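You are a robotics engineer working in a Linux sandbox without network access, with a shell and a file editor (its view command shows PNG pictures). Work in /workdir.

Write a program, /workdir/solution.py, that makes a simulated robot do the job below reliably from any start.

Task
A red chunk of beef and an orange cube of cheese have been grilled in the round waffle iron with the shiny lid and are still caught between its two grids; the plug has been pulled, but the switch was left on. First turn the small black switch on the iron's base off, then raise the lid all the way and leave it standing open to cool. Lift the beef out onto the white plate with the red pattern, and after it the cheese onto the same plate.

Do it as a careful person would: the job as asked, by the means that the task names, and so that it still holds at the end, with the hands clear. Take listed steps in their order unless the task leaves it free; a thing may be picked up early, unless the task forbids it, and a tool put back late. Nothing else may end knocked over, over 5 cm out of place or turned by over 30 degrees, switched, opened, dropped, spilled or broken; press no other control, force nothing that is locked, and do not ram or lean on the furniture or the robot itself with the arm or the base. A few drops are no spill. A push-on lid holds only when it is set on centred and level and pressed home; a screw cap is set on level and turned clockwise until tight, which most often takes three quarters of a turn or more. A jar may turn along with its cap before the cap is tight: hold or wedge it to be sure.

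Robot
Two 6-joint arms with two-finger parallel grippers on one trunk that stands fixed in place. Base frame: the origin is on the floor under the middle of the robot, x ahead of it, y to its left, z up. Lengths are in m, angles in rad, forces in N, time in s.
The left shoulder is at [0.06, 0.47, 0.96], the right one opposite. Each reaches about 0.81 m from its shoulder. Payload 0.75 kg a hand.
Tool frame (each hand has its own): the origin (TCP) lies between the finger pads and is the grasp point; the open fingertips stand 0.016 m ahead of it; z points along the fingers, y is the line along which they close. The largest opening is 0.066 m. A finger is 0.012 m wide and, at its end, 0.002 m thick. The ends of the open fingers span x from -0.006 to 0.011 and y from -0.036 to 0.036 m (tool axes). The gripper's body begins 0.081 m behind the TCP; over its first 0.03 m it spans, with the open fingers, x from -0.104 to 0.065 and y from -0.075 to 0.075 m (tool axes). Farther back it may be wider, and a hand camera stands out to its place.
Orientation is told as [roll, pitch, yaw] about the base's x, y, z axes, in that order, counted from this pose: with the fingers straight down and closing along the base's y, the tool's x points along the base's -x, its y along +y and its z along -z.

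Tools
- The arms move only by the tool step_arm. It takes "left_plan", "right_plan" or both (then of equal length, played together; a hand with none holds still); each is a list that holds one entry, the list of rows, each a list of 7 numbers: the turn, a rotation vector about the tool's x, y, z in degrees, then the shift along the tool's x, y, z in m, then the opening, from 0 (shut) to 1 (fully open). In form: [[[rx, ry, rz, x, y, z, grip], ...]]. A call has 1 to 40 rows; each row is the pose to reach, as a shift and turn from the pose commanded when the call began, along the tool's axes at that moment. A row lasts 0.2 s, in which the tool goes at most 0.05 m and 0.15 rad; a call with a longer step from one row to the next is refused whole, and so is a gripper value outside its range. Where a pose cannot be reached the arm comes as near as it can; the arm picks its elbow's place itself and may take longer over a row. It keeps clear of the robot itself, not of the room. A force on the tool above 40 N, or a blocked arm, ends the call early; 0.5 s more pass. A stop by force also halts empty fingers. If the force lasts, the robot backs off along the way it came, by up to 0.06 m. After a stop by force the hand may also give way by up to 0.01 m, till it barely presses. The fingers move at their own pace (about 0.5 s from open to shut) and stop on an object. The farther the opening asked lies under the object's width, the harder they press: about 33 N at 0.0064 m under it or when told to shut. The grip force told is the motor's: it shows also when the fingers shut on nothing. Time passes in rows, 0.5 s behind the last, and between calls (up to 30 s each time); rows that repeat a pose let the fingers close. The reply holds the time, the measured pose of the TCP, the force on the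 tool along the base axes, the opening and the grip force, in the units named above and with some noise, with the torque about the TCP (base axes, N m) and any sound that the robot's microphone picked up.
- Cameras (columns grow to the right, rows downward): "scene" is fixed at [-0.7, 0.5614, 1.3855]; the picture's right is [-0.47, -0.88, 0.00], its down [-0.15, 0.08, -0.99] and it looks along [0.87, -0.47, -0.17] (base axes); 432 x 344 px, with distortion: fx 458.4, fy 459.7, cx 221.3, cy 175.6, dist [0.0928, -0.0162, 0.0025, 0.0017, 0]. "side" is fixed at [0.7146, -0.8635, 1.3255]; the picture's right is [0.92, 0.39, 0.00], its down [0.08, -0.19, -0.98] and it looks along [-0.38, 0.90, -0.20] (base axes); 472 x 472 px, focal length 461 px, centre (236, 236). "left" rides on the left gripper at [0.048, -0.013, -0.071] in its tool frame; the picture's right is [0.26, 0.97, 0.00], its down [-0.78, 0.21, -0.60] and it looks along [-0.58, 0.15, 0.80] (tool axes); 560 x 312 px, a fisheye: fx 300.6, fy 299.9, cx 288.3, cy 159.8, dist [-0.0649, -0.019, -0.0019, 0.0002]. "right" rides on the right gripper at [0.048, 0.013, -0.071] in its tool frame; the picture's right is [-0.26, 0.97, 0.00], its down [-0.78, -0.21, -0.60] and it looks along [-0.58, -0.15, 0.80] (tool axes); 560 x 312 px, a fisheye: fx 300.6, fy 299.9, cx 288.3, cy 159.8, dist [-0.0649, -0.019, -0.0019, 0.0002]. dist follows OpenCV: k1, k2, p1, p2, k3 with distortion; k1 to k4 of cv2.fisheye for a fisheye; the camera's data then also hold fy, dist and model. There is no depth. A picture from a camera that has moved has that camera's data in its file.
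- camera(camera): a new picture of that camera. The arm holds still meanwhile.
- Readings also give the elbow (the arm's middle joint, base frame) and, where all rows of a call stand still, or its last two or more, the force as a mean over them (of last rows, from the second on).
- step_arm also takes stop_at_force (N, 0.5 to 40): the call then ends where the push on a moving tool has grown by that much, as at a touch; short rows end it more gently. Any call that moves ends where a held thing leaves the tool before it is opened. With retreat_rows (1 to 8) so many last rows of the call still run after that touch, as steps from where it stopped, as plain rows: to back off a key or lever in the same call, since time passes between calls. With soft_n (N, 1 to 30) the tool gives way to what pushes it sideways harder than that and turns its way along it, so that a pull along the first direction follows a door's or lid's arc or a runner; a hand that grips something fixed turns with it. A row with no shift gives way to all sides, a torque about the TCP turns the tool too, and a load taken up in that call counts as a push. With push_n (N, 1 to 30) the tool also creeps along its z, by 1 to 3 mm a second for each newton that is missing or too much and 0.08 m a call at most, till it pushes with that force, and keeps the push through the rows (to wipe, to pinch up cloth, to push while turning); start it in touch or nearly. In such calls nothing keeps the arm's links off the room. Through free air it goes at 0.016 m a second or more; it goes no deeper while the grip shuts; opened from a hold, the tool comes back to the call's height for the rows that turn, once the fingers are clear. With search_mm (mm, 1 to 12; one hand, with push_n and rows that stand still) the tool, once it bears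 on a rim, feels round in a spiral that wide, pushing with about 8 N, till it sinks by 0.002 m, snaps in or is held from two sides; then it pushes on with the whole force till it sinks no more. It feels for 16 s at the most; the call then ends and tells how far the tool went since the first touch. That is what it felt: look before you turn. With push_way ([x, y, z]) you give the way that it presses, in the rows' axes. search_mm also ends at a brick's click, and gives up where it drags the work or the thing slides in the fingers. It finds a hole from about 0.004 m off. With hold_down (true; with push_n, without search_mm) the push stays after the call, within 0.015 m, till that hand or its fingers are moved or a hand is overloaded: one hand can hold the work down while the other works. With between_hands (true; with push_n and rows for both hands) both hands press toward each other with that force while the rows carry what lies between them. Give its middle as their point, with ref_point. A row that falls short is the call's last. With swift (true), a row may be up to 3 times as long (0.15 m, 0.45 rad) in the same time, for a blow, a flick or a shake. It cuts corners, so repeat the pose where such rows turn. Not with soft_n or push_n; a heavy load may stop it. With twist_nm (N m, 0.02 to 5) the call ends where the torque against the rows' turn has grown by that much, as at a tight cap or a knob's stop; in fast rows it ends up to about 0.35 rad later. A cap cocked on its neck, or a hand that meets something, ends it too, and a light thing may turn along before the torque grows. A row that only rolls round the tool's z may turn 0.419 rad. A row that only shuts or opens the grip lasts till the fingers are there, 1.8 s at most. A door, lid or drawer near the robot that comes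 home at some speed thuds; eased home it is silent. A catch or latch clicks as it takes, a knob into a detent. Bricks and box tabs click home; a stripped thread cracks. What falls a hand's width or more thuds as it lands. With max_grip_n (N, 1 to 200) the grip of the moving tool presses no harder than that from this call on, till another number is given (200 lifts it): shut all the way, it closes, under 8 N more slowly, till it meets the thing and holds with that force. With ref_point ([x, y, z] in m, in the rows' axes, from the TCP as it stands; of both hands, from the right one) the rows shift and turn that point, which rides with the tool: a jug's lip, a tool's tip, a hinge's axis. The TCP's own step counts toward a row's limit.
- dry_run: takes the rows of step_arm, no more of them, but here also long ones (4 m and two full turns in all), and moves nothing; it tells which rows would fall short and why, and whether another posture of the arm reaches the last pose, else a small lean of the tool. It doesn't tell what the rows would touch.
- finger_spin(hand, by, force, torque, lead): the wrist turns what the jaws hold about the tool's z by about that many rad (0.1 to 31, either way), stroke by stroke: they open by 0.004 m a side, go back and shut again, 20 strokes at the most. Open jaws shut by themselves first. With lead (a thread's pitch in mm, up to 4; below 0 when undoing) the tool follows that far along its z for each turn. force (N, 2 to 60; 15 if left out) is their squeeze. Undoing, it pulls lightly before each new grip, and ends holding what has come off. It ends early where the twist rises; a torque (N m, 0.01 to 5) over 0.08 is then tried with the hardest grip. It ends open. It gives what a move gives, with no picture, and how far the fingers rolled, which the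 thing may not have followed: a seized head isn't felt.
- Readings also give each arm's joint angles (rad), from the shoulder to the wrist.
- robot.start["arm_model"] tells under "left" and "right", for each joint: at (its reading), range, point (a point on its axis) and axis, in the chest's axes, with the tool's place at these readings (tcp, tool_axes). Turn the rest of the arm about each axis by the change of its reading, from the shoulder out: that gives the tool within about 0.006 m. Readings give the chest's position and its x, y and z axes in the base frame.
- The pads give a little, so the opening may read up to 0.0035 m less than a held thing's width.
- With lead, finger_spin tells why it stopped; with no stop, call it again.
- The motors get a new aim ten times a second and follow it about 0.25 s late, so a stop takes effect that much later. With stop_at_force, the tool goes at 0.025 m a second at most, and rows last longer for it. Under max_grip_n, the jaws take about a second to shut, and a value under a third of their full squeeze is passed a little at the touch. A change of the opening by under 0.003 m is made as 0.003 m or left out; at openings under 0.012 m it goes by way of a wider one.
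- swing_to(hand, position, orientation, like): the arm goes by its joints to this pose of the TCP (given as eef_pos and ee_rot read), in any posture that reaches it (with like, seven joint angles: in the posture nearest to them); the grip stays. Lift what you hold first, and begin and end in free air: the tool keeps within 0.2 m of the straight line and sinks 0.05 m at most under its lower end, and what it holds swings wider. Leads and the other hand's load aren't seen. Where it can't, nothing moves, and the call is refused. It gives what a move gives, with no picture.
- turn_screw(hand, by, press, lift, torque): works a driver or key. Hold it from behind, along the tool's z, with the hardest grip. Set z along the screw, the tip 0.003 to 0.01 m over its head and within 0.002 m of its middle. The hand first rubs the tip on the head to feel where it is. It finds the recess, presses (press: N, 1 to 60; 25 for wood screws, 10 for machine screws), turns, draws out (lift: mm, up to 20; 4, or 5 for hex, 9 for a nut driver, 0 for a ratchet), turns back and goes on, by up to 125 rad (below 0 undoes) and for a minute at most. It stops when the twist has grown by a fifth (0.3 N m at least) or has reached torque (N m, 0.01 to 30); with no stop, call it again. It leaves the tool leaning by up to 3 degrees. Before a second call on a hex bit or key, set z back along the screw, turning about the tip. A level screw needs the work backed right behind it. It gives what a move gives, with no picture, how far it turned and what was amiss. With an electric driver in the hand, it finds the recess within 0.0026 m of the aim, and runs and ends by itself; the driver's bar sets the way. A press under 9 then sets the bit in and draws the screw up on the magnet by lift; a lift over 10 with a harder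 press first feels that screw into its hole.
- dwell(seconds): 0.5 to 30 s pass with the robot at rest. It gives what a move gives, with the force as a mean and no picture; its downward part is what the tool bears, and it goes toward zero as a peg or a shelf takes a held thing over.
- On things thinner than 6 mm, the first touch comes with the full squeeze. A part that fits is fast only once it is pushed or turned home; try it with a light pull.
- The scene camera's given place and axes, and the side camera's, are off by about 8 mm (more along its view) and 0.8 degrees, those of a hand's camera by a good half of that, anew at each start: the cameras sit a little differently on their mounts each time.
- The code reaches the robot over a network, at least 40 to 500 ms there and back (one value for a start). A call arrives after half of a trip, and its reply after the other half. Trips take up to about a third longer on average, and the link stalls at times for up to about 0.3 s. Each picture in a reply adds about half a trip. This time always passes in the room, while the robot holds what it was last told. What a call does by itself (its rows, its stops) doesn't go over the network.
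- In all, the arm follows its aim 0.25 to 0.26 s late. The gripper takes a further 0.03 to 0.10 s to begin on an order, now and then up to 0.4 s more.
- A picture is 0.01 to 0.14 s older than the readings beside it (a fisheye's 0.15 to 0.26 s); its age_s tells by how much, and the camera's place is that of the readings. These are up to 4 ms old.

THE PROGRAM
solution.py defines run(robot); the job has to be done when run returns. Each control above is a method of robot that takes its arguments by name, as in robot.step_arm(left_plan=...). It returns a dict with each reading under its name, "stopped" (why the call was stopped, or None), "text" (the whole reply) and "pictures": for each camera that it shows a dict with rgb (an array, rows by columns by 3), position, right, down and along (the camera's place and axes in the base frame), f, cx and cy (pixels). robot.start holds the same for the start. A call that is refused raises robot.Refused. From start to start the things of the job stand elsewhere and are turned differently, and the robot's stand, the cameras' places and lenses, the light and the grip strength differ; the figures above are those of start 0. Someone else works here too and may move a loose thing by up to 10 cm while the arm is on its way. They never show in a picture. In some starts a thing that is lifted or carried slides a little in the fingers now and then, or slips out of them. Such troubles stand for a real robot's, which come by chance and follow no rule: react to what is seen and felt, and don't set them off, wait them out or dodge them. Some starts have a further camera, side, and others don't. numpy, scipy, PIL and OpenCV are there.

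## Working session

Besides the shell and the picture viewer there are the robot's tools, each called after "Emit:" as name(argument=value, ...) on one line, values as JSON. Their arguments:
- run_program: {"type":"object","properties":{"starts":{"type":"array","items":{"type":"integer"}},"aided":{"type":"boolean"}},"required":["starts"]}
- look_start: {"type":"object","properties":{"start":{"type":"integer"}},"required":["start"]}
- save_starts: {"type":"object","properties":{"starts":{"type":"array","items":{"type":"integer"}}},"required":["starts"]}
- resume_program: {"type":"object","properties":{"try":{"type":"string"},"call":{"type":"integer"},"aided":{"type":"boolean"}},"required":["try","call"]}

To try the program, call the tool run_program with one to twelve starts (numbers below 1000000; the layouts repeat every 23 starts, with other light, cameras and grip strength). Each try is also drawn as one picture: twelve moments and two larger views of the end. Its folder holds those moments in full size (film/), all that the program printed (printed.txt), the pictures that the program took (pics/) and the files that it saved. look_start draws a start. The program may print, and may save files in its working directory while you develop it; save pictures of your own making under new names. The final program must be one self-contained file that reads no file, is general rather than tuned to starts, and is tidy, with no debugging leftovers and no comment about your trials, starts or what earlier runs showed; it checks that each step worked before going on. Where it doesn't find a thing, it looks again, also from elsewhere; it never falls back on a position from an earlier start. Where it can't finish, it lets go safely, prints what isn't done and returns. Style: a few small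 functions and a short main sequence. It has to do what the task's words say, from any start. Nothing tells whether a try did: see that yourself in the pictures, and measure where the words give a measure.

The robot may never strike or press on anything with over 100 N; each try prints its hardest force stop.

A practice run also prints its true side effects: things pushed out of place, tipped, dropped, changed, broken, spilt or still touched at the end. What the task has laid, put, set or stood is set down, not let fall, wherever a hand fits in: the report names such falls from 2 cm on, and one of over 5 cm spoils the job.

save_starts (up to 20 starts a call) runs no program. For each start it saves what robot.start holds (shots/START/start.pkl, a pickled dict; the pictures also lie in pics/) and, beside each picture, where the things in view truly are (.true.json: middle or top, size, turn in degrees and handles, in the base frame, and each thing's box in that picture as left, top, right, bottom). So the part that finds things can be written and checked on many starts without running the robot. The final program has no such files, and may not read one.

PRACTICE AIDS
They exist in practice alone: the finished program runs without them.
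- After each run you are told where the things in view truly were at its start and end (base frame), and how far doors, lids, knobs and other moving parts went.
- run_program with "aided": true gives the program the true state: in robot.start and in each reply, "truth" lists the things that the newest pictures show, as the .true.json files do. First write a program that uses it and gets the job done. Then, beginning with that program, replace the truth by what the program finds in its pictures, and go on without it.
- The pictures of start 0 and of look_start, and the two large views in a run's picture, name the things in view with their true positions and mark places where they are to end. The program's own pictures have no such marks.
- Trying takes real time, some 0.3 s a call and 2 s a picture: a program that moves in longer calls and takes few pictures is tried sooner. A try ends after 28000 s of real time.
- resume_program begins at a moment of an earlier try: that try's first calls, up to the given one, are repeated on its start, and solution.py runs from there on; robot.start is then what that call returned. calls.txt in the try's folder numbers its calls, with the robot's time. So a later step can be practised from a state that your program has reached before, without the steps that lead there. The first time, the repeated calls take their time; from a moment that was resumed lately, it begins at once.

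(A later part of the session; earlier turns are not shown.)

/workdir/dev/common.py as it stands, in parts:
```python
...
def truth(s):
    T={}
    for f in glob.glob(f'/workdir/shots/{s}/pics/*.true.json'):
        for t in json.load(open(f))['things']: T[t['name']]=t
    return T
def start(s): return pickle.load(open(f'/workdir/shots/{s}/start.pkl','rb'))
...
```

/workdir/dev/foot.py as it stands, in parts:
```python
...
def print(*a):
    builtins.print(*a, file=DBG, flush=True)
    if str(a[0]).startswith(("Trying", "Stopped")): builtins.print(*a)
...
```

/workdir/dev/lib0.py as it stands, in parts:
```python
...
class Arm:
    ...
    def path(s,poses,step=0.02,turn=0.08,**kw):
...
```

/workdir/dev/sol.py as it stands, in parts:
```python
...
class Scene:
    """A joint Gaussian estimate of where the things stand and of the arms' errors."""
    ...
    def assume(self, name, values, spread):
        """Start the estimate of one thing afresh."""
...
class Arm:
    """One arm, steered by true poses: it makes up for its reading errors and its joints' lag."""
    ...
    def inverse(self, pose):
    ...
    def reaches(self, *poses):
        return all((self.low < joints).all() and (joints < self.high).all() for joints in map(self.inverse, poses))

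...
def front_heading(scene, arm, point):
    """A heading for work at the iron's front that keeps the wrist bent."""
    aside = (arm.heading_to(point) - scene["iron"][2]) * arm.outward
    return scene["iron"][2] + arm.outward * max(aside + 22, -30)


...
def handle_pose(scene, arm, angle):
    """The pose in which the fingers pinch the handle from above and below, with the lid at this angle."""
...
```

```bash
cd /workdir; sed -n 420,980p dev/sol.py
```

```text
def between(corners, first, second, share):
    return corners[first] + (corners[second] - corners[first]) * share[:, None]


def best_shift(scene, view, thing):
    """How well, and with what shift in pixels, the thing's expected outline matches the picture."""
    _, pixels, normals = outline(scene, view, thing)
    if len(pixels) < 25:
        return -np.inf, np.zeros(2)
    shifts = np.array(list(product(range(-30, 31, 2), repeat=2)))
    match = np.clip(view.contrast(thing, pixels + shifts[:, None], normals, 2) / 1.5, 0, 1)
    scores = (match - .5).sum(1)
    return scores.max(), shifts[scores.argmax()]


def nearest_edges(view, thing, pixels, normals, reach):
    """For each outline point, how far along its normal the picture's edge lies, and whether there is one."""
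    steps = np.arange(-reach, reach + .1, .5)
    clear = view.contrast(thing, pixels[:, None] + normals[:, None] * steps[:, None], normals[:, None], 1)
    peaks = (clear >= np.roll(clear, 1, 1)) & (clear > np.roll(clear, -1, 1)) & (clear > .8) & (np.abs(steps) < reach)
    merit = peaks * np.sqrt(np.abs(clear)) * np.exp(-(steps / reach) ** 2)
    return steps[merit.argmax(1)], peaks.any(1)


def fit(scene, view, thing):
    """Fit the thing's outline to the picture, and update the scene if it fits (an iterated Kalman step)."""
    names = [(view.arm.side, "mount")]
    if thing != "fingers":
        names += [(view.arm.side, name) for name in ("zero", "sag", "play")] + ["counter", thing]
        names += ["lid", "lever"] * (thing == "iron")
    free = np.concatenate([scene.slots[name] for name in names])
    prior, nudges = scene.cov[np.ix_(free, free)], 1e-6 * np.eye(len(scene.mean))[free]
    mean, shift = scene.mean, best_shift(scene, view, thing)[1]
    for reach, tolerance in (5, 100), (6, 2), (4, 1.5), (3, 1), (3, 1):
        marks, pixels, normals = outline(scene.varied(mean), view, thing)
        if len(pixels) < 25:
            return False
        offsets, found = nearest_edges(view, thing, pixels + shift, normals, reach)
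        misses, shift = offsets + normals @ shift, np.zeros(2)

        def across(values):
            other = scene.varied(values)
            points = between(np.vstack(other.shape(thing, view)), *marks)
            return (view.project(view.camera(other).to_local(points)) * normals).sum(1)
        slopes = (np.array([across(mean + nudge) for nudge in nudges]) - across(mean)).T / 1e-6
        weighted = slopes.T * found / (1 + (misses / tolerance) ** 2) / 2 ** 2
        blend = np.linalg.inv(np.eye(len(free)) + weighted @ slopes @ prior)
        pull = blend @ weighted @ (misses + slopes @ (mean - scene.mean)[free])
        mean = scene.mean + scene.cov[:, free] @ pull
    matched, surprise = np.mean(found & (np.abs(offsets) <= 1.5)), pull @ prior @ pull
    #D print("   fit", thing, len(pixels), "matched %.2f surprise %.1f" % (matched, surprise)); show(view, pixels, found & (np.abs(offsets) <= 1.5))
    if matched < (.6 if thing == "iron" else .75) or surprise > 30:
        return False
    scene.mean = mean
    scene.cov = scene.cov - scene.cov[:, free] @ blend @ weighted @ slopes @ scene.cov[free]
    return True


def scan(scene, view, thing, name, guesses, spread):
    """Restart one estimate from the guess with which the thing's outline matches the picture best."""
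    def score(guess):
        scene.assume(name, guess, spread)
        return best_shift(scene, view, thing)[0]
    scene.assume(name, max(guesses, key=score), spread)


def locate(scene, view, thing):
    """Update the thing from this view; if it is not where it is expected, search around there."""
    if view is None:
        return False
    if scene.cov[scene.slots[thing][0], scene.slots[thing][0]] < .03 ** 2 and fit(scene, view, thing):
        return True
    before, steps = (scene.mean.copy(), scene.cov.copy()), np.linspace(-.12, .12, 7)
    scan(scene, view, thing, thing, [scene[thing] + [x, y, 0] for x, y in product(steps, steps)], [.03, .03, 0])
    if thing == "iron":
        scan(scene, view, thing, thing, [scene[thing] + Z * angle for angle in range(-48, 49, 6)], [.03, .03, 6])
    if fit(scene, view, thing):
        return True
    scene.mean, scene.cov = before
    return False


def blobs(view, food):
    """The outlines of the patches that have this food's colour."""
    red, green, blue = cv2.GaussianBlur(view.picture["rgb"].astype(np.float32), (0, 0), 1).transpose(2, 0, 1)
    if food == "beef":
        mask = red - green - np.abs(green - blue) > .25 * (red + 25)
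    else:
        mask = np.min([(red - blue) / .53, (green - blue) / .2, (red - green) / .08], axis=0) > red + 25
    mask = cv2.morphologyEx(np.uint8(mask), cv2.MORPH_OPEN, np.ones((5, 5)))
    return [line[:, 0] for line in cv2.findContours(mask, cv2.RETR_EXTERNAL, cv2.CHAIN_APPROX_SIMPLE)[0]]


def overhang(view, camera, corners, blob):
    """By how many millimetres a rounded box reaches beyond a blob, in each direction of the picture."""
    corners = camera.to_local(corners)
    pixel = np.linalg.norm(corners.mean(0)) / view.picture["f"]
    return 1000 * (((view.project(corners) @ COMPASS).max(0) - (blob @ COMPASS).max(0)) * pixel + EDGE_ROUNDING)


def fit_piece(view, camera, blob, size, centre, heading):
    """The cost and the pose of an upright box of this size that fills the blob."""
    corners = box(size - 2 * EDGE_ROUNDING)

    def pose(values):
        return Pose(np.r_[values[:2], centre[2]], turn(Z * values[2]))

    def misses(values):
        gaps = overhang(view, camera, pose(values).to_base(corners), blob)
        return gaps - np.clip(gaps.mean(), -1, 1.5)
    result = least_squares(misses, np.r_[centre[:2], heading], loss="soft_l1", x_scale=[1, 1, 3000], max_nfev=20)
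    return result.cost, Piece(pose(result.x), size)


def spot_food(scene, view, food, near):
    """Look for the food near a point, lying on any of its faces; note where it is."""
    if view is None:
        return False
    camera, fits = view.camera(scene), []
    for blob, level in product(blobs(view, food), scene["counter"] + [PAN_FLOOR, PLATE_WELL / 2]):
        along = camera.axes @ view.ray(blob.mean(0))
        centre = camera.place + along * (level + .015 - camera.place[2]) / min(along[2], -.01)
        area = cv2.contourArea(blob) * (np.linalg.norm(centre - camera.place) / view.picture["f"]) ** 2
        ground = scene.height(centre, but=food)[0]
        if np.linalg.norm((centre - near)[:2]) > .14 or abs(ground - level) > .03 or not .0006 < area < .0035:
            continue
        ground = min(ground, level + .01 * (level < scene["counter"] + PAN_FLOOR))
        for face, heading in product(range(3), (0, 45, 90, 135)):
            size = np.roll(FOOD_SIZES[food], face)
            cost, piece = fit_piece(view, camera, blob, size, np.r_[centre[:2], ground + size[2] / 2], heading)
            fits.append((cost + 3 * (face > 0), piece))
    cost, piece = min(fits, key=lambda entry: entry[0], default=(np.inf, None))
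    #D print("   spot", food, "cost %.1f" % cost, piece and (piece.pose.place.round(4), round(heading_of(piece.pose.axes[:, 0])), piece.size))
    if cost < 25:
        scene.pieces[food] = piece
    return cost < 25


def slide_in_fingers(scene, view, food, corners):
    """How much lower than at its grasp the held piece hangs, judged by its lower outline."""
    tool, camera = view.tool(scene), view.camera(scene)
    middle = corners.mean(0)
    core = tool.to_base(corners + (middle - corners) * 1.73 * EDGE_ROUNDING / np.linalg.norm(corners[0] - middle))
    lower = -Z @ camera.axes[:, :2] @ COMPASS > .7 * np.linalg.norm(Z @ camera.axes[:, :2])
    centre = view.project(camera.to_local(core)).mean(0)
    blob = max(blobs(view, food), key=lambda line: cv2.pointPolygonTest(line, tuple(centre), True), default=None)
    if blob is None:
        raise Trouble(f"the {food} is not to be seen in the fingers")
    return min(np.arange(-.008, .02, .0005),
               key=lambda slide: np.abs(overhang(view, camera, core - Z * slide, blob)[lower]).sum())


# ---------------------------------------------------------------- searching

def sweep(arms, targets, elevations=(55, 40)):
    """Views of these points, one after the other, by one arm at a time."""
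    for elevation, arm in product(elevations, arms):
        if not any(other.holding for other in arms if other is not arm):
            for other in arms:
                if other is not arm:
                    other.park()
            for target in targets(arm):
                far = max(.3, np.linalg.norm(target - arm.shoulder) - .3)
                view = arm.look_at(target, .2 if arm.holding else far, elevation, arm.heading_to(target))
                if view:
                    yield view, target


def around(point):
    return lambda arm: [point + [x, y, 0] for x, y in product((0, -.08, .08), repeat=2)]


def find_iron(scene, arms):
    """Search the counter for the iron, and look at it from three sides to calibrate the arm nearest to it."""
    def counter(arm):
        return [np.array([x, y * arm.outward, scene["counter"][0] + .06]) for x in (.5, .65) for y in (.2, .03, .37)]
    for view, target in sweep(arms, counter):
        fit(scene, view, "fingers")
        scene.assume("iron", [*target[:2], 0], .1)
        if locate(scene, view, "iron"):
            arm = arms[0] if scene["iron"][1] > 0 else arms[1]
            if arm is not view.arm:
                view.arm.park()
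            if sum(examine_iron(scene, arm, side, far) for side, far in ((0, .34), (50, .3), (25, .26))) >= 2:
                return arm
    raise Trouble("the iron is not to be found")


def examine_iron(scene, arm, side, distance, elevation=45):
    iron = scene.pose("iron")
    view = arm.look_at(iron.to_base(np.array([-.02, 0, .06])), distance, elevation, scene["iron"][2] - side * arm.outward)
    if view:
        fit(scene, view, "fingers")
    return locate(scene, view, "iron")


def find(scene, arms, thing):
    """Look for a thing where it was last, then around there and from elsewhere."""
    for view, target in sweep(arms, around(scene.pose(thing).place + Z * .02)):
        if locate(scene, view, thing):
            return
    raise Trouble(f"the {thing} is not to be found")


def find_plate(scene, arms):
    """Search the counter on both sides of the iron for the plate."""
    def counter(arm):
        return [scene.pose("iron").to_base(np.array([0, y, .02])) for y in (-.3, .3, -.45, .45, -.6, .6)]
    for view, target in sweep(arms, counter):
        scene.assume("plate", [*target[:2], 0], [.1, .1, 0])
        if locate(scene, view, "plate"):
            return find(scene, arms, "plate")
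    raise Trouble("the plate is not to be found")


def find_food(scene, arms, food, near):
    """Look for the food at a point, in the pan and on the plate, then around that point."""
    def places(arm):
        return [near, scene.pose("iron").place + Z * PAN_FLOOR, scene.pose("plate").place] + around(near)(arm)[1:]
    for view, target in sweep(arms, places):
        for thing in "iron", "plate":
            if np.linalg.norm((scene.pose(thing).place - target)[:2]) < .1:
                locate(scene, view, thing)
        if spot_food(scene, view, food, target):
            return scene.pieces[food]
    raise Trouble(f"the {food} is not to be found")


# ---------------------------------------------------------------- the switch and the lid

def front_heading(scene, arm, point):
    """A heading for work at the iron's front that keeps the wrist bent."""
    aside = (arm.heading_to(point) - scene["iron"][2]) * arm.outward
    return scene["iron"][2] + arm.outward * max(aside + 22, -30)


def watch_front(scene, arms, arm):
    """Take a fresh look at the iron's front, with the hand turned as for the work there."""
    for distance in .24, .28, .32:
        front = scene.pose("iron").to_base(np.array([-.06, 0, .06]))
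        view = arm.look_at(front, distance, 30, arm.heading_to(front), roll=90 * arm.outward)
        if locate(scene, view, "iron"):
            return view
        find(scene, arms, "iron")
    raise Trouble("the iron's front is not to be seen")


def switch_is_off(scene, arms, arm):
    scene.assume("lever", scene["lever"], 20)
    view = watch_front(scene, arms, arm)
    scan(scene, view, "iron", "lever", [[angle] for angle in range(LEVER_OFF, 1 - LEVER_OFF, 5)], 8)
    return fit(scene, view, "iron") and scene["lever"][0] < LEVER_OFF + 6


def press_switch(scene, arm, attempt):
    """Press the lever down with the shut fingertips, a little deeper at each attempt."""
    iron = scene.pose("iron")
    axes = aim(front_heading(scene, arm, iron.place), 35, 90 * arm.outward)
    above, below = (pose_with(TIP, iron.to_base(LEVER_PIVOT + [-.0155, 0, z]), axes) for z in (.024, -.004 - .002 * attempt))
    outside = above.shifted(-.04 * iron.axes[:, 0])
    if not arm.reaches(outside, above, below):
        raise Trouble("the switch is out of reach")
    arm.move(outside)
    arm.set_opening(0)
    try:
        arm.settle(above)
        goal = below
        for _ in range(3):
            arm.move(goal, step=.006, touching=True)
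            short = below.place - arm.pose.place
            if short[2] > -.001:
                break
            goal = goal.shifted(np.clip(short, -.004, .004))
    finally:
        scene.loosen("iron", [.001, .001, .5])
        arm.move(above, outside.shifted(Z * .02))
        arm.set_opening(FULL_OPENING)


def lid_is_open(scene, arms, arm):
    for distance, side in (.38, 40), (.42, 25), (.34, 50):
        middle = scene.pose("iron").to_base(np.array([.04, 0, .15]))
        view = arm.look_at(middle, distance, 25, scene["iron"][2] - side * arm.outward)
        if view:
            scan(scene, view, "iron", "lid", [[angle] for angle in range(4, LID_OPEN + 1, 3)], 3)
        if locate(scene, view, "iron"):
            return scene["lid"][0] > LID_OPEN - 1.5
    raise Trouble("the lid is not to be seen")


def handle_pose(scene, arm, angle):
    """The pose in which the fingers pinch the handle from above and below, with the lid at this angle."""
    iron = scene.pose("iron")
    handle = iron.to_base(hinged(HANDLE[-1], angle))
    along = aim(front_heading(scene, arm, handle), 10)[:, 2]
    closing = np.cross(along, iron.axes[:, 1]) * arm.outward
    closing /= np.linalg.norm(closing)
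    return pose_with(PINCH * [1, 0, 0], handle, np.c_[np.cross(closing, along), closing, along])


def raise_lid(scene, arms, arm, attempt):
    """Take the handle wherever it stands and lead it along its arc to the stop."""
    if scene["lid"][0] < 45:
        watch_front(scene, arms, arm)
    arc = [handle_pose(scene, arm, angle) for angle in np.linspace(scene["lid"][0], LID_OPEN + .7 + .5 * attempt, 24)]
    if not arm.reaches(arc[0].backed(.07), *arc):
        raise Trouble("the lid's handle is out of reach")
    arm.swing(arm.readings_for(arc[0].backed(.07)))
    arm.set_opening(.046)
    try:
        arm.settle(arc[0].backed(.03))
        arm.settle(arc[0])
        arm.set_opening(0, force=12)
        if arm.opening < .005:
            raise Trouble("the fingers have missed the handle")
        scene.assume("lid", [LID_OPEN], 3)
        arm.move(*arc[1:], touching=True)
    finally:
        scene.loosen("iron", [.002, .002, 1])
        free = arm.pose.shifted(Z * .004)
        arm.set_opening(.048)
        arm.settle(free.backed(.004))
        arm.move(free.backed(.08))
        arm.set_opening(FULL_OPENING)


# ---------------------------------------------------------------- the food

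Carry = namedtuple("Carry", "cost arm grasp corners")


def hand_fits(scene, food, pose, opening):
    fingers = np.vstack(both_fingers(np.r_[FINGERTIP, FINGER_ROOT], opening))
    points = np.vstack([HAND_BODY] + [(fingers[k] + part * (fingers[j] - fingers[k]))
                                      for k, j in FINGER_EDGES for part in (0, .25, .5, .75, 1)])
    points = pose.to_base(points)
    return (points[:, 2] > scene.height(points, but=food) + .0005).all()


FINGER_EDGES = [(k + 12 * finger, k + 4 + 12 * finger) for k in range(8) for finger in (0, 1)]


def width_of(corners):
    return np.ptp(corners[:, 1])


def grasps(scene, arm, food, piece):
    """The ways in which this arm can take the piece by two opposite sides."""
    for quarter, dip in product((0, 90, 180, 270), (55, 46, 65, 75, 40, 35)):
        pose = pose_with(PINCH, piece.pose.place, aim(heading_of(piece.pose.axes[:, 0]) + quarter, dip))
        corners = pose.to_local(piece.pose.to_base(box(piece.size)))
        if arm.reaches(pose, pose.backed(.065), lifted(pose)) and hand_fits(scene, food, pose, width_of(corners) + .014):
            askew = abs(arm.inverse(pose)[3])
            yield Carry(abs(dip - 55) / 20 + askew / 60, arm, pose, corners)


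def lifted(pose):
    return pose.backed(.025).shifted(Z * .04)


def landing(scene, food, carry, spots):
    """The cost and the pose for setting the held piece down on the best of these (cost, place, heading)."""
    dip = np.degrees(np.arcsin(-carry.grasp.axes[2, 2]))
    options = [(cost + abs(tilt) / 5, place, aim(heading, dip + tilt))
               for (cost, place, heading), tilt in product(spots, (0, -5, 5, -10))]
    for cost, place, axes in sorted(options, key=lambda option: option[0]):
        pose = pose_with(carry.corners.mean(0), place, axes)
        corners = pose.to_base(carry.corners)
        ground = scene.height(corners, but=food)
        pose = pose.shifted(Z * ((ground - corners[:, 2]).max() + .001))
        if (np.ptp(ground) < .008 and ground.max() < place[2] + .012 and carry.arm.reaches(pose, lifted(pose))
                and hand_fits(scene, food, pose, width_of(carry.corners) + .01)):
            return cost, pose
    return np.inf, None


def plate_spots(scene, arm, food):
    """Places in the plate's well; the beef leaves room for the cheese."""
    middle = scene.pose("plate").place + Z * PLATE_WELL
    heading = arm.heading_to(middle)
    if food == "beef":
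        offsets = zip((0, 1.5, 3, 4.5), [(.021, 0), (0, -.027), (-.014, -.027), (-.026, -.027)])
    else:
        steps = np.arange(-.04, .041, .005)
        offsets = [(np.hypot(x, y) / .008, (x, y)) for x, y in product(steps, steps) if np.hypot(x, y) < .045]
    return [(cost, middle + turn(Z * heading) @ [x, y * arm.outward, 0], heading) for cost, (x, y) in offsets]


def best_carry(scene, arms, food, piece, spots):
    """The easiest way for one of the arms to bring the piece to one of its spots, or None."""
    options = [carry._replace(cost=carry.cost + landing(scene, food, carry, spots(arm))[0] + 2 * rank)
               for rank, arm in enumerate(arms) for carry in grasps(scene, arm, food, piece)]
    return min((carry for carry in options if carry.cost < np.inf), key=lambda carry: carry.cost, default=None)


def passing_spots(scene, taker, food, piece):
    """Places from which the other arm can serve the piece: its side of the pan, or else the counter."""
    iron, plate = scene.pose("iron").place, scene.pose("plate").place
    towards = -aim(taker.heading_to(iron), 0)[:, 2]
    places = [(0, iron + towards * .03 + Z * PAN_FLOOR), (1, iron + towards * .042 + Z * PAN_FLOOR)]
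    places += [(20, iron + (plate - iron) * part) for part in (.45, .55, .65)]
    spots = []
    for cost, place in places:
        heading = taker.heading_to(place)
        passed = [Piece(Pose(place + Z * piece.size[2] / 2, turn(Z * (heading + quarter))), piece.size) for quarter in (0, 90)]
        if all(best_carry(scene, [taker], food, each, lambda arm: plate_spots(scene, arm, food)) for each in passed):
            spots += [(cost, place, heading + quarter) for quarter in (0, 90, -90)]
    return spots


def plan_carry(scene, arms, food):
    """A carry with the thing it goes to and its spots: to the plate, or else to where the other arm can take over."""
    piece = scene.pieces[food]
    choices = [(arms, "plate", lambda arm: plate_spots(scene, arm, food))]
    choices += [([giver], "iron", lambda arm, taker=taker: passing_spots(scene, taker, food, piece))
                for giver, taker in (arms, arms[::-1])]
    for able, thing, spots in choices:
        known = {arm: spots(arm) for arm in able}
        carry = best_carry(scene, able, food, piece, known.get)
        if carry:
            return carry, thing, spots
    raise Trouble(f"no arm can bring the {food} to the plate")


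def pick_up(scene, food, carry):
    """Look at the piece from just before it, take it gently and lift it; returns the carry as it was made."""
    arm, expected = carry.arm, scene.pieces[food].pose.place
    arm.swing(arm.readings_for(lifted(carry.grasp).backed(.06)))
    arm.move(carry.grasp.backed(.065))
    view = arm.look()
    for thing in "iron", "plate":
        if np.linalg.norm((scene.pose(thing).place - expected)[:2]) < .09:
            fit(scene, view, thing)
    if not spot_food(scene, view, food, expected) or np.linalg.norm(scene.pieces[food].pose.place - expected) > .015:
        raise Trouble(f"the {food} is not where it was")
    piece = scene.pieces[food]
    grasp = pose_with(PINCH, piece.pose.place, carry.grasp.axes)
    arm.set_opening(width_of(carry.corners) + .014)
    arm.settle(grasp.backed(.03))
    arm.settle(grasp, step=.008)
    corners = carry.corners + arm.pose.to_local(piece.pose.place) * [1, 0, 1] - PINCH
    arm.set_opening(0, force=5)
    if not arm.holding:
        raise Trouble(f"the fingers have missed the {food}")
    carry = carry._replace(grasp=arm.pose, corners=corners)
    del scene.pieces[food]
    return carry


def set_down(scene, arms, food, carry, thing, spots):
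    """Carry the piece over its spot, check from there where things are, and lower it until it stands."""
    arm = carry.arm
    arm.move(lifted(arm.pose), step=.008)
    for _ in range(4):
        pose = landing(scene, food, carry, spots(arm))[1]
        if pose is None:
            break
        expected = scene.pose(thing).place
        arm.swing(arm.readings_for(lifted(pose).backed(.015)))
        view = arm.look()
        if not locate(scene, view, thing):
            find(scene, arms, thing)
        elif np.linalg.norm(scene.pose(thing).place - expected) < .02:
            slide = slide_in_fingers(scene, view, food, carry.corners)
            hanging = carry._replace(corners=carry.corners - slide * arm.pose.axes[2])
            return lower(arm, landing(scene, food, hanging, spots(arm))[1] or pose.shifted(Z * slide))
    raise Trouble(f"there is no place for the {food} within reach")


def lower(arm, pose):
    arm.settle(pose.shifted(Z * .015))
    arm.move(pose, step=.004, touching=True)


def let_go(arm):
    pose = arm.pose
    arm.set_opening(arm.opening + .011 if arm.holding else .05)
    arm.move(pose.backed(.02).shifted(Z * .01), lifted(pose).backed(.04), step=.008)
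    arm.set_opening(FULL_OPENING)


def carry_once(scene, arms, food, trace):
    """One carry of the piece; if it goes wrong while the piece is held, the piece is put back."""
    carry, thing, spots = plan_carry(scene, arms, food)
    arm = carry.arm
    arms.sort(key=lambda other: other is not arm)
    arms[1].park()
    try:
        carry = pick_up(scene, food, carry)
        set_down(scene, arms, food, carry, thing, spots)
    except Trouble:
        if arm.holding:
            arm.move(lifted(arm.pose))
            arm.swing(arm.readings_for(lifted(carry.grasp)))
            lower(arm, carry.grasp)
        raise
    finally:
        if arm.grip < 1:
            trace[food] = arm.pose.place
            let_go(arm)


def is_served(scene, arms, food, trace):
    piece = find_food(scene, arms, food, trace.setdefault(food, scene.pose("iron").place + Z * PAN_FLOOR))
    trace[food] = piece.pose.place
    return np.linalg.norm((piece.pose.place - scene.pose("plate").place)[:2]) < .055


# ---------------------------------------------------------------- the job

def achieve(is_done, act, attempts):
    """Act until a fresh look shows that it is done."""
    for attempt in range(attempts + 1):
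        try:
            if is_done():
                return
            if attempt < attempts:
                act(attempt)
        except Trouble as trouble:
            print("Trying again:", trouble)
    raise Trouble(f"it has not worked in {attempts} attempts")


def run(robot):
    scene = Scene(counter=robot.start["chest position"][2] - .06)
    arms = [Arm(robot, side, scene) for side in ("left", "right")]
    to_do, trace = ["switch the iron off", "open the lid", "serve the beef", "serve the cheese"], {}
    try:
        arm = find_iron(scene, arms)
        arms.sort(key=lambda other: other is not arm)
        achieve(lambda: switch_is_off(scene, arms, arm), lambda attempt: press_switch(scene, arm, attempt), 4)
        to_do.pop(0)
        achieve(lambda: scene["lid"][0] > 45 and lid_is_open(scene, arms, arm), lambda attempt: raise_lid(scene, arms, arm, attempt), 4)
        to_do.pop(0)
        find_plate(scene, arms)
        for food in FOOD_SIZES:
            achieve(lambda: is_served(scene, arms, food, trace), lambda _: carry_once(scene, arms, food, trace), 7)
            to_do.pop(0)
    except (Trouble, robot.Refused) as trouble:
        print(f"Stopped: {trouble}. Not done: {', '.join(to_do)}.")
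    for arm in arms:
        arm.park()
```

View /workdir/start0/pics/000_side.png

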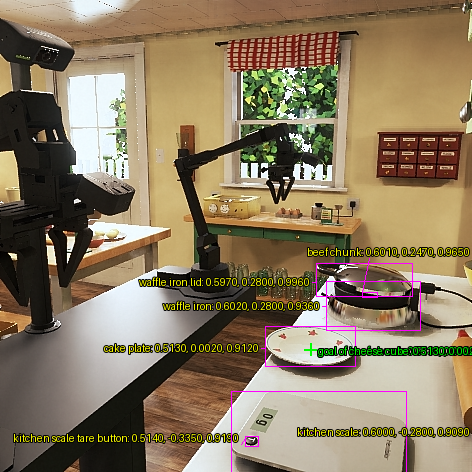

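Emit:
run_program(starts=[1], aided=true)

```text
start 1: the program ran to its end; ended at 48 s after 29 calls; force stops 0; side effects: waffle lid was not taken as far as it goes; picture: runs/008_start1/film.png
truly, at the start (base frame, m): waffle iron switch middle [0.436, 0.18, 0.93], turned to 50.0 degrees (shut 0.0, open 50.0); waffle iron lid middle [0.547, 0.18, 0.996], turned to 5.4 degrees (shut 0.0, open 100.0); cake plate middle [0.542, -0.079, 0.912], turned 156.0 degrees; kitchen scale tare button middle [0.464, -0.435, 0.919], slid to -0.0 (shut 0.0, open 0.002); kitchen scale middle [0.55, -0.38, 0.909], turned -90.0 degrees; waffle iron middle [0.552, 0.18, 0.936], turned -90.0 degrees
truly, at the end (base frame, m): waffle iron switch middle [0.436, 0.18, 0.92], turned to -0.0 degrees (shut 0.0, open 50.0); waffle iron lid middle [0.547, 0.18, 0.996], turned to 5.4 degrees (shut 0.0, open 100.0); cake plate middle [0.542, -0.079, 0.912], turned 156.0 degrees; cheese cube middle [0.55, 0.212, 0.964], turned 90.0 degrees; kitchen scale tare button middle [0.464, -0.435, 0.919], slid to -0.0 (shut 0.0, open 0.002); kitchen scale middle [0.55, -0.38, 0.909], turned -90.0 degrees; waffle iron middle [0.552, 0.18, 0.936], turned -90.0 degrees
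truly, parts that move: waffle iron switch turns from 0 (shut) to 50 (open) degrees: 50 at the start, -0 to 50 on the way, -0 at the end; waffle iron lid turns from 0 (shut) to 100 (open) degrees: 5.4 at the start, 4.8 to 5.4 on the way, 5.4 at the end; kitchen scale tare button slides from 0 (shut) to 2 (open) mm: -0 at the start, -0 to -0 on the way, -0 at the end; baking left drawer slides from 0 (shut) to 345 (open) mm: 0 at the start, 0 to 0 on the way, 0 at the end
Trying again: the lid's handle is out of reach
Trying again: the lid's handle is out of reach
Trying again: the lid's handle is out of reach
Trying again: the lid's handle is out of reach
Stopped: it has not worked in 4 attempts. Not done: open the lid, serve the beef, serve the cheese.
calls 29 real 117 clock [47.6]
```

```bash
cd /workdir; cat runs/008_start1/debug.txt; ls runs/008_start1
```

```text
 l  #1 [0.405 0.262 1.145] err [-0.7 -0.5  1.9] q [-28 -75  57  -6  98   5] F [-14   7 -11] w 0.0659
 look #2
   fit fingers 97 matched 1.00 surprise 1.9
   fit iron 172 matched 0.84 surprise 2.3
 l  #3 [0.366 0.177 1.149] err [-0.5 -0.   0.5] q [-49 -76  61  11  89 -44] F [ 12 -14  10] w 0.0659
 look #4
   fit fingers 97 matched 0.98 surprise 0.2
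   fit iron 143 matched 0.87 surprise 10.7
 l  #5 [0.453 0.283 1.119] err [-0.2  1.   0.2] q [-19 -73  61 -14  90  33] F [-1  0  3] w 0.0659
 look #6
   fit fingers 97 matched 0.91 surprise 0.1
   fit iron 178 matched 0.88 surprise 7.8
 l  #7 [0.432 0.229 1.092] err [0.9 0.7 0.7] q [-32 -75  71  -2  76  -3] F [15 -8  8] w 0.0659
 look #8
   fit fingers 97 matched 0.89 surprise 0.0
   fit iron 152 matched 0.81 surprise 1.5
find_iron [] ->  | iron [0.5538 0.1775 0.2092] lid 5.4 lever 25.1 plate 
      truth {'waffle iron switch': 50.0, 'waffle iron lid': 5.4, 'cake plate': [0.542, -0.079, 0.912], 'waffle iron': [0.552, 0.18, 0.936], 'waffle iron plug': [0.68, 0.35, 0.921], 'waffle iron cord': [0.759, 0.235, 0.911]}
 l  #9 [0.377 0.242 1.038] err [-0.3  0.8 -2. ] q [-56 -91 115  67  48  14] F [  8 -11   2] w 0.0659
 look #10
   fit iron 147 matched 0.86 surprise 1.3
   fit iron 146 matched 0.84 surprise 0.2
switch_is_off [] -> False | iron [ 0.554   0.1763 -0.1489] lid 5.5 lever 24.7 plate 
      truth {'waffle iron switch': 50.0, 'waffle iron lid': 5.4, 'cake plate': [0.542, -0.079, 0.912], 'waffle iron': [0.552, 0.18, 0.936], 'waffle iron plug': [0.68, 0.35, 0.921], 'waffle iron cord': [0.759, 0.235, 0.911], 'cheese cube': [0.55, 0.212, 0.964]}
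 l  #11 [0.382 0.176 0.958] err [1.  0.1 0.3] q [-60 -75 113  80  42 -20] F [-6 11  1] w 0.0659
 grip [0] {} -> 0.0 6.1
 l  #13 [0.421 0.176 0.958] err [-0.7  0.5 -0.1] q [-54 -72 109  81  37 -17] F [-9 10  2] w 0.0
 lT #14 [0.423 0.175 0.939] err [ 1.9 -1.2  9.3] q [-54 -69 110  88  36 -25] F [-2 -2 12] w 0.0
 lT #15 [0.423 0.175 0.936] err [ 3.2 -2.4 10. ] q [-54 -69 111  90  36 -27] F [ 4 -3 13] w 0.0
 lT #16 [0.421 0.175 0.933] err [ 2.8 -3.  10.8] q [-54 -69 111  91  37 -29] F [ 4  0 12] w 0.0
 l  #17 [0.381 0.175 0.978] err [ 0.1 -1.1  0.1] q [-60 -78 111  75  42 -14] F [  8 -11  -4] w 0.0
 grip [0.066] {} -> 0.0659 0.0
press_switch [0] ->  | iron [ 0.554   0.1763 -0.1489] lid 5.5 lever 24.7 plate 
      truth {'waffle iron switch': -0.0, 'waffle iron lid': 5.4, 'cake plate': [0.542, -0.079, 0.912], 'waffle iron': [0.552, 0.18, 0.936], 'waffle iron plug': [0.68, 0.35, 0.921], 'waffle iron cord': [0.759, 0.235, 0.911], 'cheese cube': [0.55, 0.212, 0.964]}
 l  #19 [0.377 0.24  1.04 ] err [-0.6  0.  -0.1] q [-56 -91 114  67  49  13] F [  7 -12   0] w 0.0659
 look #20
   fit iron 146 matched 0.75 surprise 2.7
   fit iron 150 matched 0.84 surprise 0.8
switch_is_off [] -> True | iron [ 0.555   0.1775 -0.1122] lid 5.5 lever -25.7 plate 
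      truth {'waffle iron switch': -0.0, 'waffle iron lid': 5.4, 'cake plate': [0.542, -0.079, 0.912], 'waffle iron': [0.552, 0.18, 0.936], 'waffle iron plug': [0.68, 0.35, 0.921], 'waffle iron cord': [0.759, 0.235, 0.911], 'cheese cube': [0.55, 0.212, 0.964]}
 l  #21 [0.379 0.242 1.041] err [0.3 0.7 1. ] q [-56 -92 114  67  49  14] F [ 0 -1 -9] w 0.0659
 look #22
   fit iron 153 matched 0.85 surprise 1.6
Trying again: the lid's handle is out of reach
 l  #23 [0.379 0.241 1.04 ] err [-0.   0.3  0.2] q [-56 -91 114  67  49  13] F [-4 10 -2] w 0.0659
 look #24
   fit iron 154 matched 0.82 surprise 1.0
Trying again: the lid's handle is out of reach
 l  #25 [0.38 0.24 1.04] err [ 0.2 -0.8  0.4] q [-56 -91 114  67  48  14] F [-5  6 -1] w 0.0659
 look #26
   fit iron 154 matched 0.82 surprise 0.3
Trying again: the lid's handle is out of reach
 l  #27 [0.379 0.24  1.039] err [-0.2 -1.5 -0.8] q [-56 -91 114  67  48  14] F [ 1 -4 -1] w 0.0659
 look #28
   fit iron 151 matched 0.87 surprise 0.5
Trying again: the lid's handle is out of reach
Stopped: it has not worked in 4 attempts. Not done: open the lid, serve the beef, serve the cheese.
 l  #29 [0.303 0.468 1.16 ] err [ 0.1 -0.2  2.7] q [  0 -99  80   0 108   0] F [ 1 -1 -8] w 0.0659
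calls.txt
debug.txt
film
film.png
fits0.jpg
log.pkl
pics
printed.txt
solution.py
```

```bash
cd /workdir/dev; cat common.py; cat > t1.py <<'E'
import sys; sys.path.insert(0,'.')
from sol import *
import common
class R: pass
r=R(); r.start=common.start(1)
sc=Scene(.9); arm=Arm(r,'left',sc)
sc.assume('iron',[.555,.1775,0],.001)
print(arm.low.round(),arm.high.round())
for a in np.linspace(5,101,12):
    p=handle_pose(sc,arm,a); print(round(a),p.place.round(3),arm.inverse(p).round(),arm.reaches(p), round(front_heading(sc,arm,p.place)))
E
python t1.py
```

```text
import json,glob,os,pickle,numpy as np,cv2
def truth(s):
    T={}
    for f in glob.glob(f'/workdir/shots/{s}/pics/*.true.json'):
        for t in json.load(open(f))['things']: T[t['name']]=t
    return T
def start(s): return pickle.load(open(f'/workdir/shots/{s}/start.pkl','rb'))
def montage(ims,cols,path,size=None,labels=None):
    if size: ims=[cv2.resize(i,size,interpolation=cv2.INTER_CUBIC) for i in ims]
    h=max(i.shape[0] for i in ims); w=max(i.shape[1] for i in ims)
    rows=(len(ims)+cols-1)//cols
    M=np.zeros((rows*h,cols*w,3),np.uint8)
    for k,i in enumerate(ims):
        r,c=divmod(k,cols); M[r*h:r*h+i.shape[0],c*w:c*w+i.shape[1]]=i
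        if labels: cv2.putText(M,str(labels[k]),(c*w+3,r*h+14),0,0.5,(255,0,255),1)
    cv2.imwrite(path,M[...,::-1])
def project(p,P):
    P=np.atleast_2d(np.array(P,float))-p['position']
    R=np.array([p['right'],p['down'],p['along']]); c=P@R.T
    f=p['f']; fy=p.get('fy',f); d=p.get('dist')
    if p.get('model')=='fisheye':
        r=np.hypot(c[:,0],c[:,1]); th=np.arctan2(r,c[:,2]); td=th*(1+d[0]*th**2+d[1]*th**4+d[2]*th**6+d[3]*th**8)
        x=c[:,0]/np.maximum(r,1e-9)*td; y=c[:,1]/np.maximum(r,1e-9)*td
    else:
        x=c[:,0]/c[:,2]; y=c[:,1]/c[:,2]
        if d is not None:
            r2=x*x+y*y; k=1+d[0]*r2+d[1]*r2**2+d[4]*r2**3
            x,y=x*k+2*d[2]*x*y+d[3]*(r2+2*x*x), y*k+d[2]*(r2+2*y*y)+2*d[3]*x*y
    return np.c_[f*x+p['cx'],fy*y+p['cy']]
def crop(im,uv,r,k):
    M=np.float32([[k,0,-k*(uv[0]-r)],[0,k,-k*(uv[1]-r)]])
    return cv2.warpAffine(im,M,(int(2*r*k),int(2*r*k)),flags=cv2.INTER_CUBIC)
[-172. -180.   13. -172.   10. -172.] [172. -12. 164. 172. 123. 172.]
5 [0.42  0.175 1.004] [-54. -74. 120. 127.  48. -59.] True -17
14 [0.427 0.175 1.039] [-53. -78. 116. 121.  43. -50.] True -17
22 [0.439 0.175 1.073] [-52. -81. 111. 114.  40. -40.] True -16
31 [0.456 0.175 1.105] [-50. -81. 105. 106.  37. -30.] True -15
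40 [0.478 0.175 1.134] [-48. -80.  98.  98.  35. -19.] True -13
49 [0.504 0.175 1.159] [-46. -78.  90.  91.  34.  -9.] True -12
57 [0.533 0.175 1.18 ] [-43. -74.  81.  83.  33.   0.] True -10
66 [0.566 0.175 1.197] [-41. -69.  71.  76.  33.   9.] True -8
75 [0.6   0.175 1.208] [-38. -63.  61.  69.  34.  18.] True -7
84 [0.636 0.175 1.214] [-36. -56.  49.  62.  36.  26.] True -5
92 [0.672 0.175 1.214] [-34. -46.  34.  55.  38.  36.] True -4
101 [0.708 0.175 1.209] [-33. -29.   2.  42.  47.  52.] False -3
```

```bash
cd /workdir/dev; cat > t2.py <<'E'
import sys; sys.path.insert(0,'.')
from sol import *
import common
for s in range(23):
    T=common.truth(s)
    i=T['waffle iron']['centre']; p=T['cake plate']['centre']
    sh=np.array([.06,.47*(1 if i[1]>0 else -1),.96])
    end=np.array([i[0]+.153,i[1],1.21])
    print(s,i[:2],p[:2],'end %.3f'%np.linalg.norm(end-sh),'start %.3f'%np.linalg.norm(np.array([i[0]-.135,i[1],1.0])-sh), common.start(s)['chest position'])
print([ (n,t['centre'],t.get('size')) for n,t in common.truth(0).items()])
class R: pass
r=R(); r.start=common.start(1)
arm=Arm(r,'left',Scene(.9)); print(arm.lengths, arm.shoulder)
E
python t2.py; ls ../shots
```

```text
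0 [0.602, 0.28] [0.513, 0.002] end 0.763 start 0.451 [-0.0, -0.0001, 0.9601]
1 [0.552, 0.18] [0.542, -0.079] end 0.750 start 0.462 [0.0, -0.0, 0.96]
2 [0.452, -0.17] [0.41, -0.501] end 0.670 start 0.397 [0.0001, -0.0002, 0.96]
3 [0.402, 0.18] [0.395, -0.085] end 0.626 start 0.359 [0.0, -0.0001, 0.9599]
4 [0.552, 0.28] [0.604, -0.049] end 0.717 start 0.406 [-0.0, 0.0, 0.9601]
5 [0.552, 0.28] [0.531, -0.061] end 0.717 start 0.406 [0.0001, -0.0001, 0.96]
6 [0.552, 0.28] [0.484, -0.069] end 0.717 start 0.406 [-0.0, -0.0, 0.9598]
7 [0.502, 0.23] [0.435, -0.075] end 0.689 start 0.392 [-0.0, -0.0001, 0.96]
8 [0.502, 0.18] [0.416, -0.179] end 0.708 start 0.424 [0.0, 0.0001, 0.9598]
9 [0.402, 0.18] [0.378, -0.169] end 0.626 start 0.359 [0.0001, 0.0001, 0.9599]
10 [0.552, 0.23] [0.533, -0.093] end 0.732 start 0.432 [-0.0, -0.0, 0.9599]
11 [0.402, 0.18] [0.371, -0.107] end 0.626 start 0.359 [0.0001, 0.0001, 0.9602]
12 [0.502, 0.18] [0.544, -0.169] end 0.708 start 0.424 [-0.0001, 0.0, 0.96]
13 [0.552, -0.37] [0.536, -0.667] end 0.699 start 0.373 [0.0, -0.0001, 0.9599]
0
1
10
11
12
13
14
15
16
17
18
19
2
20
21
22
3
4
5
6
7
8
9Traceback (most recent call last):
  File "/workdir/dev/t2.py", line 6, in <module>
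    i=T['waffle iron']['centre']; p=T['cake plate']['centre']
      ~^^^^^^^^^^^^^^^
KeyError: 'waffle iron'
```

```bash
cd /workdir/dev; cat >> common.py <<'E'
def layout(s):
    T=truth(s)
    for n,d in (('waffle iron',0),('waffle iron lid',.005),('waffle iron switch',.116)):
        if n in T: return np.array([T[n]['centre'][0]+d,T[n]['centre'][1]]), np.array(T['cake plate']['centre'][:2]) if 'cake plate' in T else None
    return None,None
E
cat > t2.py <<'E'
import sys; sys.path.insert(0,'.')
from sol import *
import common
for s in range(23):
    i,p=common.layout(s)
    if i is None: print(s, list(common.truth(s))); continue
    sh=np.array([.06,.47*(1 if i[1]>0 else -1),.96])
    end=np.array([i[0]+.153,i[1],1.21])
    print(s,i.round(3),p,'end %.3f'%np.linalg.norm(end-sh),'start %.3f'%np.linalg.norm(np.array([i[0]-.135,i[1],1.0])-sh))
print([ (n,t['centre'],t.get('size')) for n,t in common.truth(0).items()])
class R: pass
r=R(); r.start=common.start(1)
arm=Arm(r,'left',Scene(.9)); print(arm.lengths, arm.shoulder)
E
python t2.py; grep -n "barpose" -A6 lib0.py e5.py | head -50
```

```text
0 [0.602 0.28 ] [0.513 0.002] end 0.763 start 0.451
1 [0.552 0.18 ] [ 0.542 -0.079] end 0.750 start 0.462
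2 [ 0.452 -0.17 ] [ 0.41  -0.501] end 0.670 start 0.397
3 [0.402 0.18 ] [ 0.395 -0.085] end 0.626 start 0.359
4 [0.552 0.28 ] [ 0.604 -0.049] end 0.717 start 0.406
5 [0.552 0.28 ] [ 0.531 -0.061] end 0.717 start 0.406
6 [0.552 0.28 ] [ 0.484 -0.069] end 0.717 start 0.406
7 [0.502 0.23 ] [ 0.435 -0.075] end 0.689 start 0.392
8 [0.502 0.18 ] [ 0.416 -0.179] end 0.708 start 0.424
9 [0.402 0.18 ] [ 0.378 -0.169] end 0.626 start 0.359
10 [0.552 0.23 ] [ 0.533 -0.093] end 0.732 start 0.432
11 [0.402 0.18 ] [ 0.371 -0.107] end 0.626 start 0.359
12 [0.502 0.18 ] [ 0.544 -0.169] end 0.708 start 0.424
13 [ 0.552 -0.37 ] [ 0.536 -0.667] end 0.699 start 0.373
14 [0.502 0.08 ] [ 0.532 -0.233] end 0.754 start 0.498
15 [0.552 0.23 ] [ 0.489 -0.091] end 0.732 start 0.432
16 [0.452 0.13 ] [ 0.392 -0.182] end 0.689 start 0.428
17 [0.452 0.13 ] [ 0.481 -0.104] end 0.689 start 0.428
18 [ 0.402 -0.12 ] [ 0.367 -0.39 ] end 0.656 start 0.409
19 [0.452 0.13 ] [ 0.427 -0.201] end 0.689 start 0.428
20 [0.402 0.18 ] [ 0.346 -0.139] end 0.626 start 0.359
21 [0.502 0.18 ] [ 0.501 -0.112] end 0.708 start 0.424
22 [0.502 0.18 ] [ 0.462 -0.148] end 0.708 start 0.424
[('waffle iron lid', [0.597, 0.28, 0.996], None), ('beef chunk', [0.601, 0.247, 0.965], [0.045, 0.035, 0.03]), ('cake plate', [0.513, 0.002, 0.912], [0.18, 0.18, 0.024]), ('cheese cube', [0.6, 0.312, 0.964], [0.036, 0.03, 0.028]), ('kitchen scale tare button', [0.514, -0.335, 0.919], None), ('waffle iron', [0.602, 0.28, 0.936], [0.216, 0.22, 0.072]), ('kitchen scale', [0.6, -0.28, 0.909], [0.17, 0.22, 0.018])]
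[0.30589493 0.30006896 0.19980641] [0.06 0.47 0.96]
lib0.py:113:def barpose(yaw,dip,sg):
lib0.py-114-    z=aim(yaw,dip)[:,2]; y=np.cross([0,1,0],z); y/=np.linalg.norm(y)
lib0.py-115-    if y@aim(yaw,dip,90*sg)[:,1]<0: y=-y
lib0.py-116-    return np.c_[np.cross(y,z),y,z]
--
e5.py:25:        R=barpose(yaw,10,sg); z=R[:,2]
e5.py-26-        a.go(handle(5.4)-z*.06,R); look('prelid'); a.go(handle(5.4),R); a.setgrip(0,max_grip_n=12); look('lid')
e5.py-27-        y1=head(handle(100))*.8
e5.py-28-        for lo,hi in[(5.4,50),(50,101)]:
e5.py:29:            a.path([(handle(d),barpose(yaw+(y1-yaw)*d/100,10,sg)) for d in np.linspace(lo,hi,10)[1:]],learn=False); look('lid')
e5.py-30-        a.setgrip(.55); look('lid'); a.go(a.p-a.R[:,2]*.05); look('lid'); a.setgrip(1); a.go(a.p-a.R[:,2]*.06); look('lid'); print('lid',T['waffle iron lid']['now'],'switch',T.get('waffle iron switch',{}).get('now'))
e5.py-31-        a.swing(C+[-.15,.05*sg,.3],aim(head(C),60))
e5.py-32-        for cam,tg in [([-.22,.1,.3],[0,0,.1]),([-.18,.0,.24],[0,0,.07]),([-.12,.14,.24],[0,0,.07])]: view('open',cam,tg)
e5.py-33-        P=np.array(T['cake plate']['centre']); d=(P-S)*[1,1,0]; dist=np.linalg.norm(d); d/=dist; n=np.array([-d[1],d[0],0])
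e5.py-34-        dip=70 if dist<.6 else 45
e5.py-35-        for name,off in [('beef chunk',-1),('cheese cube',1)]:
```

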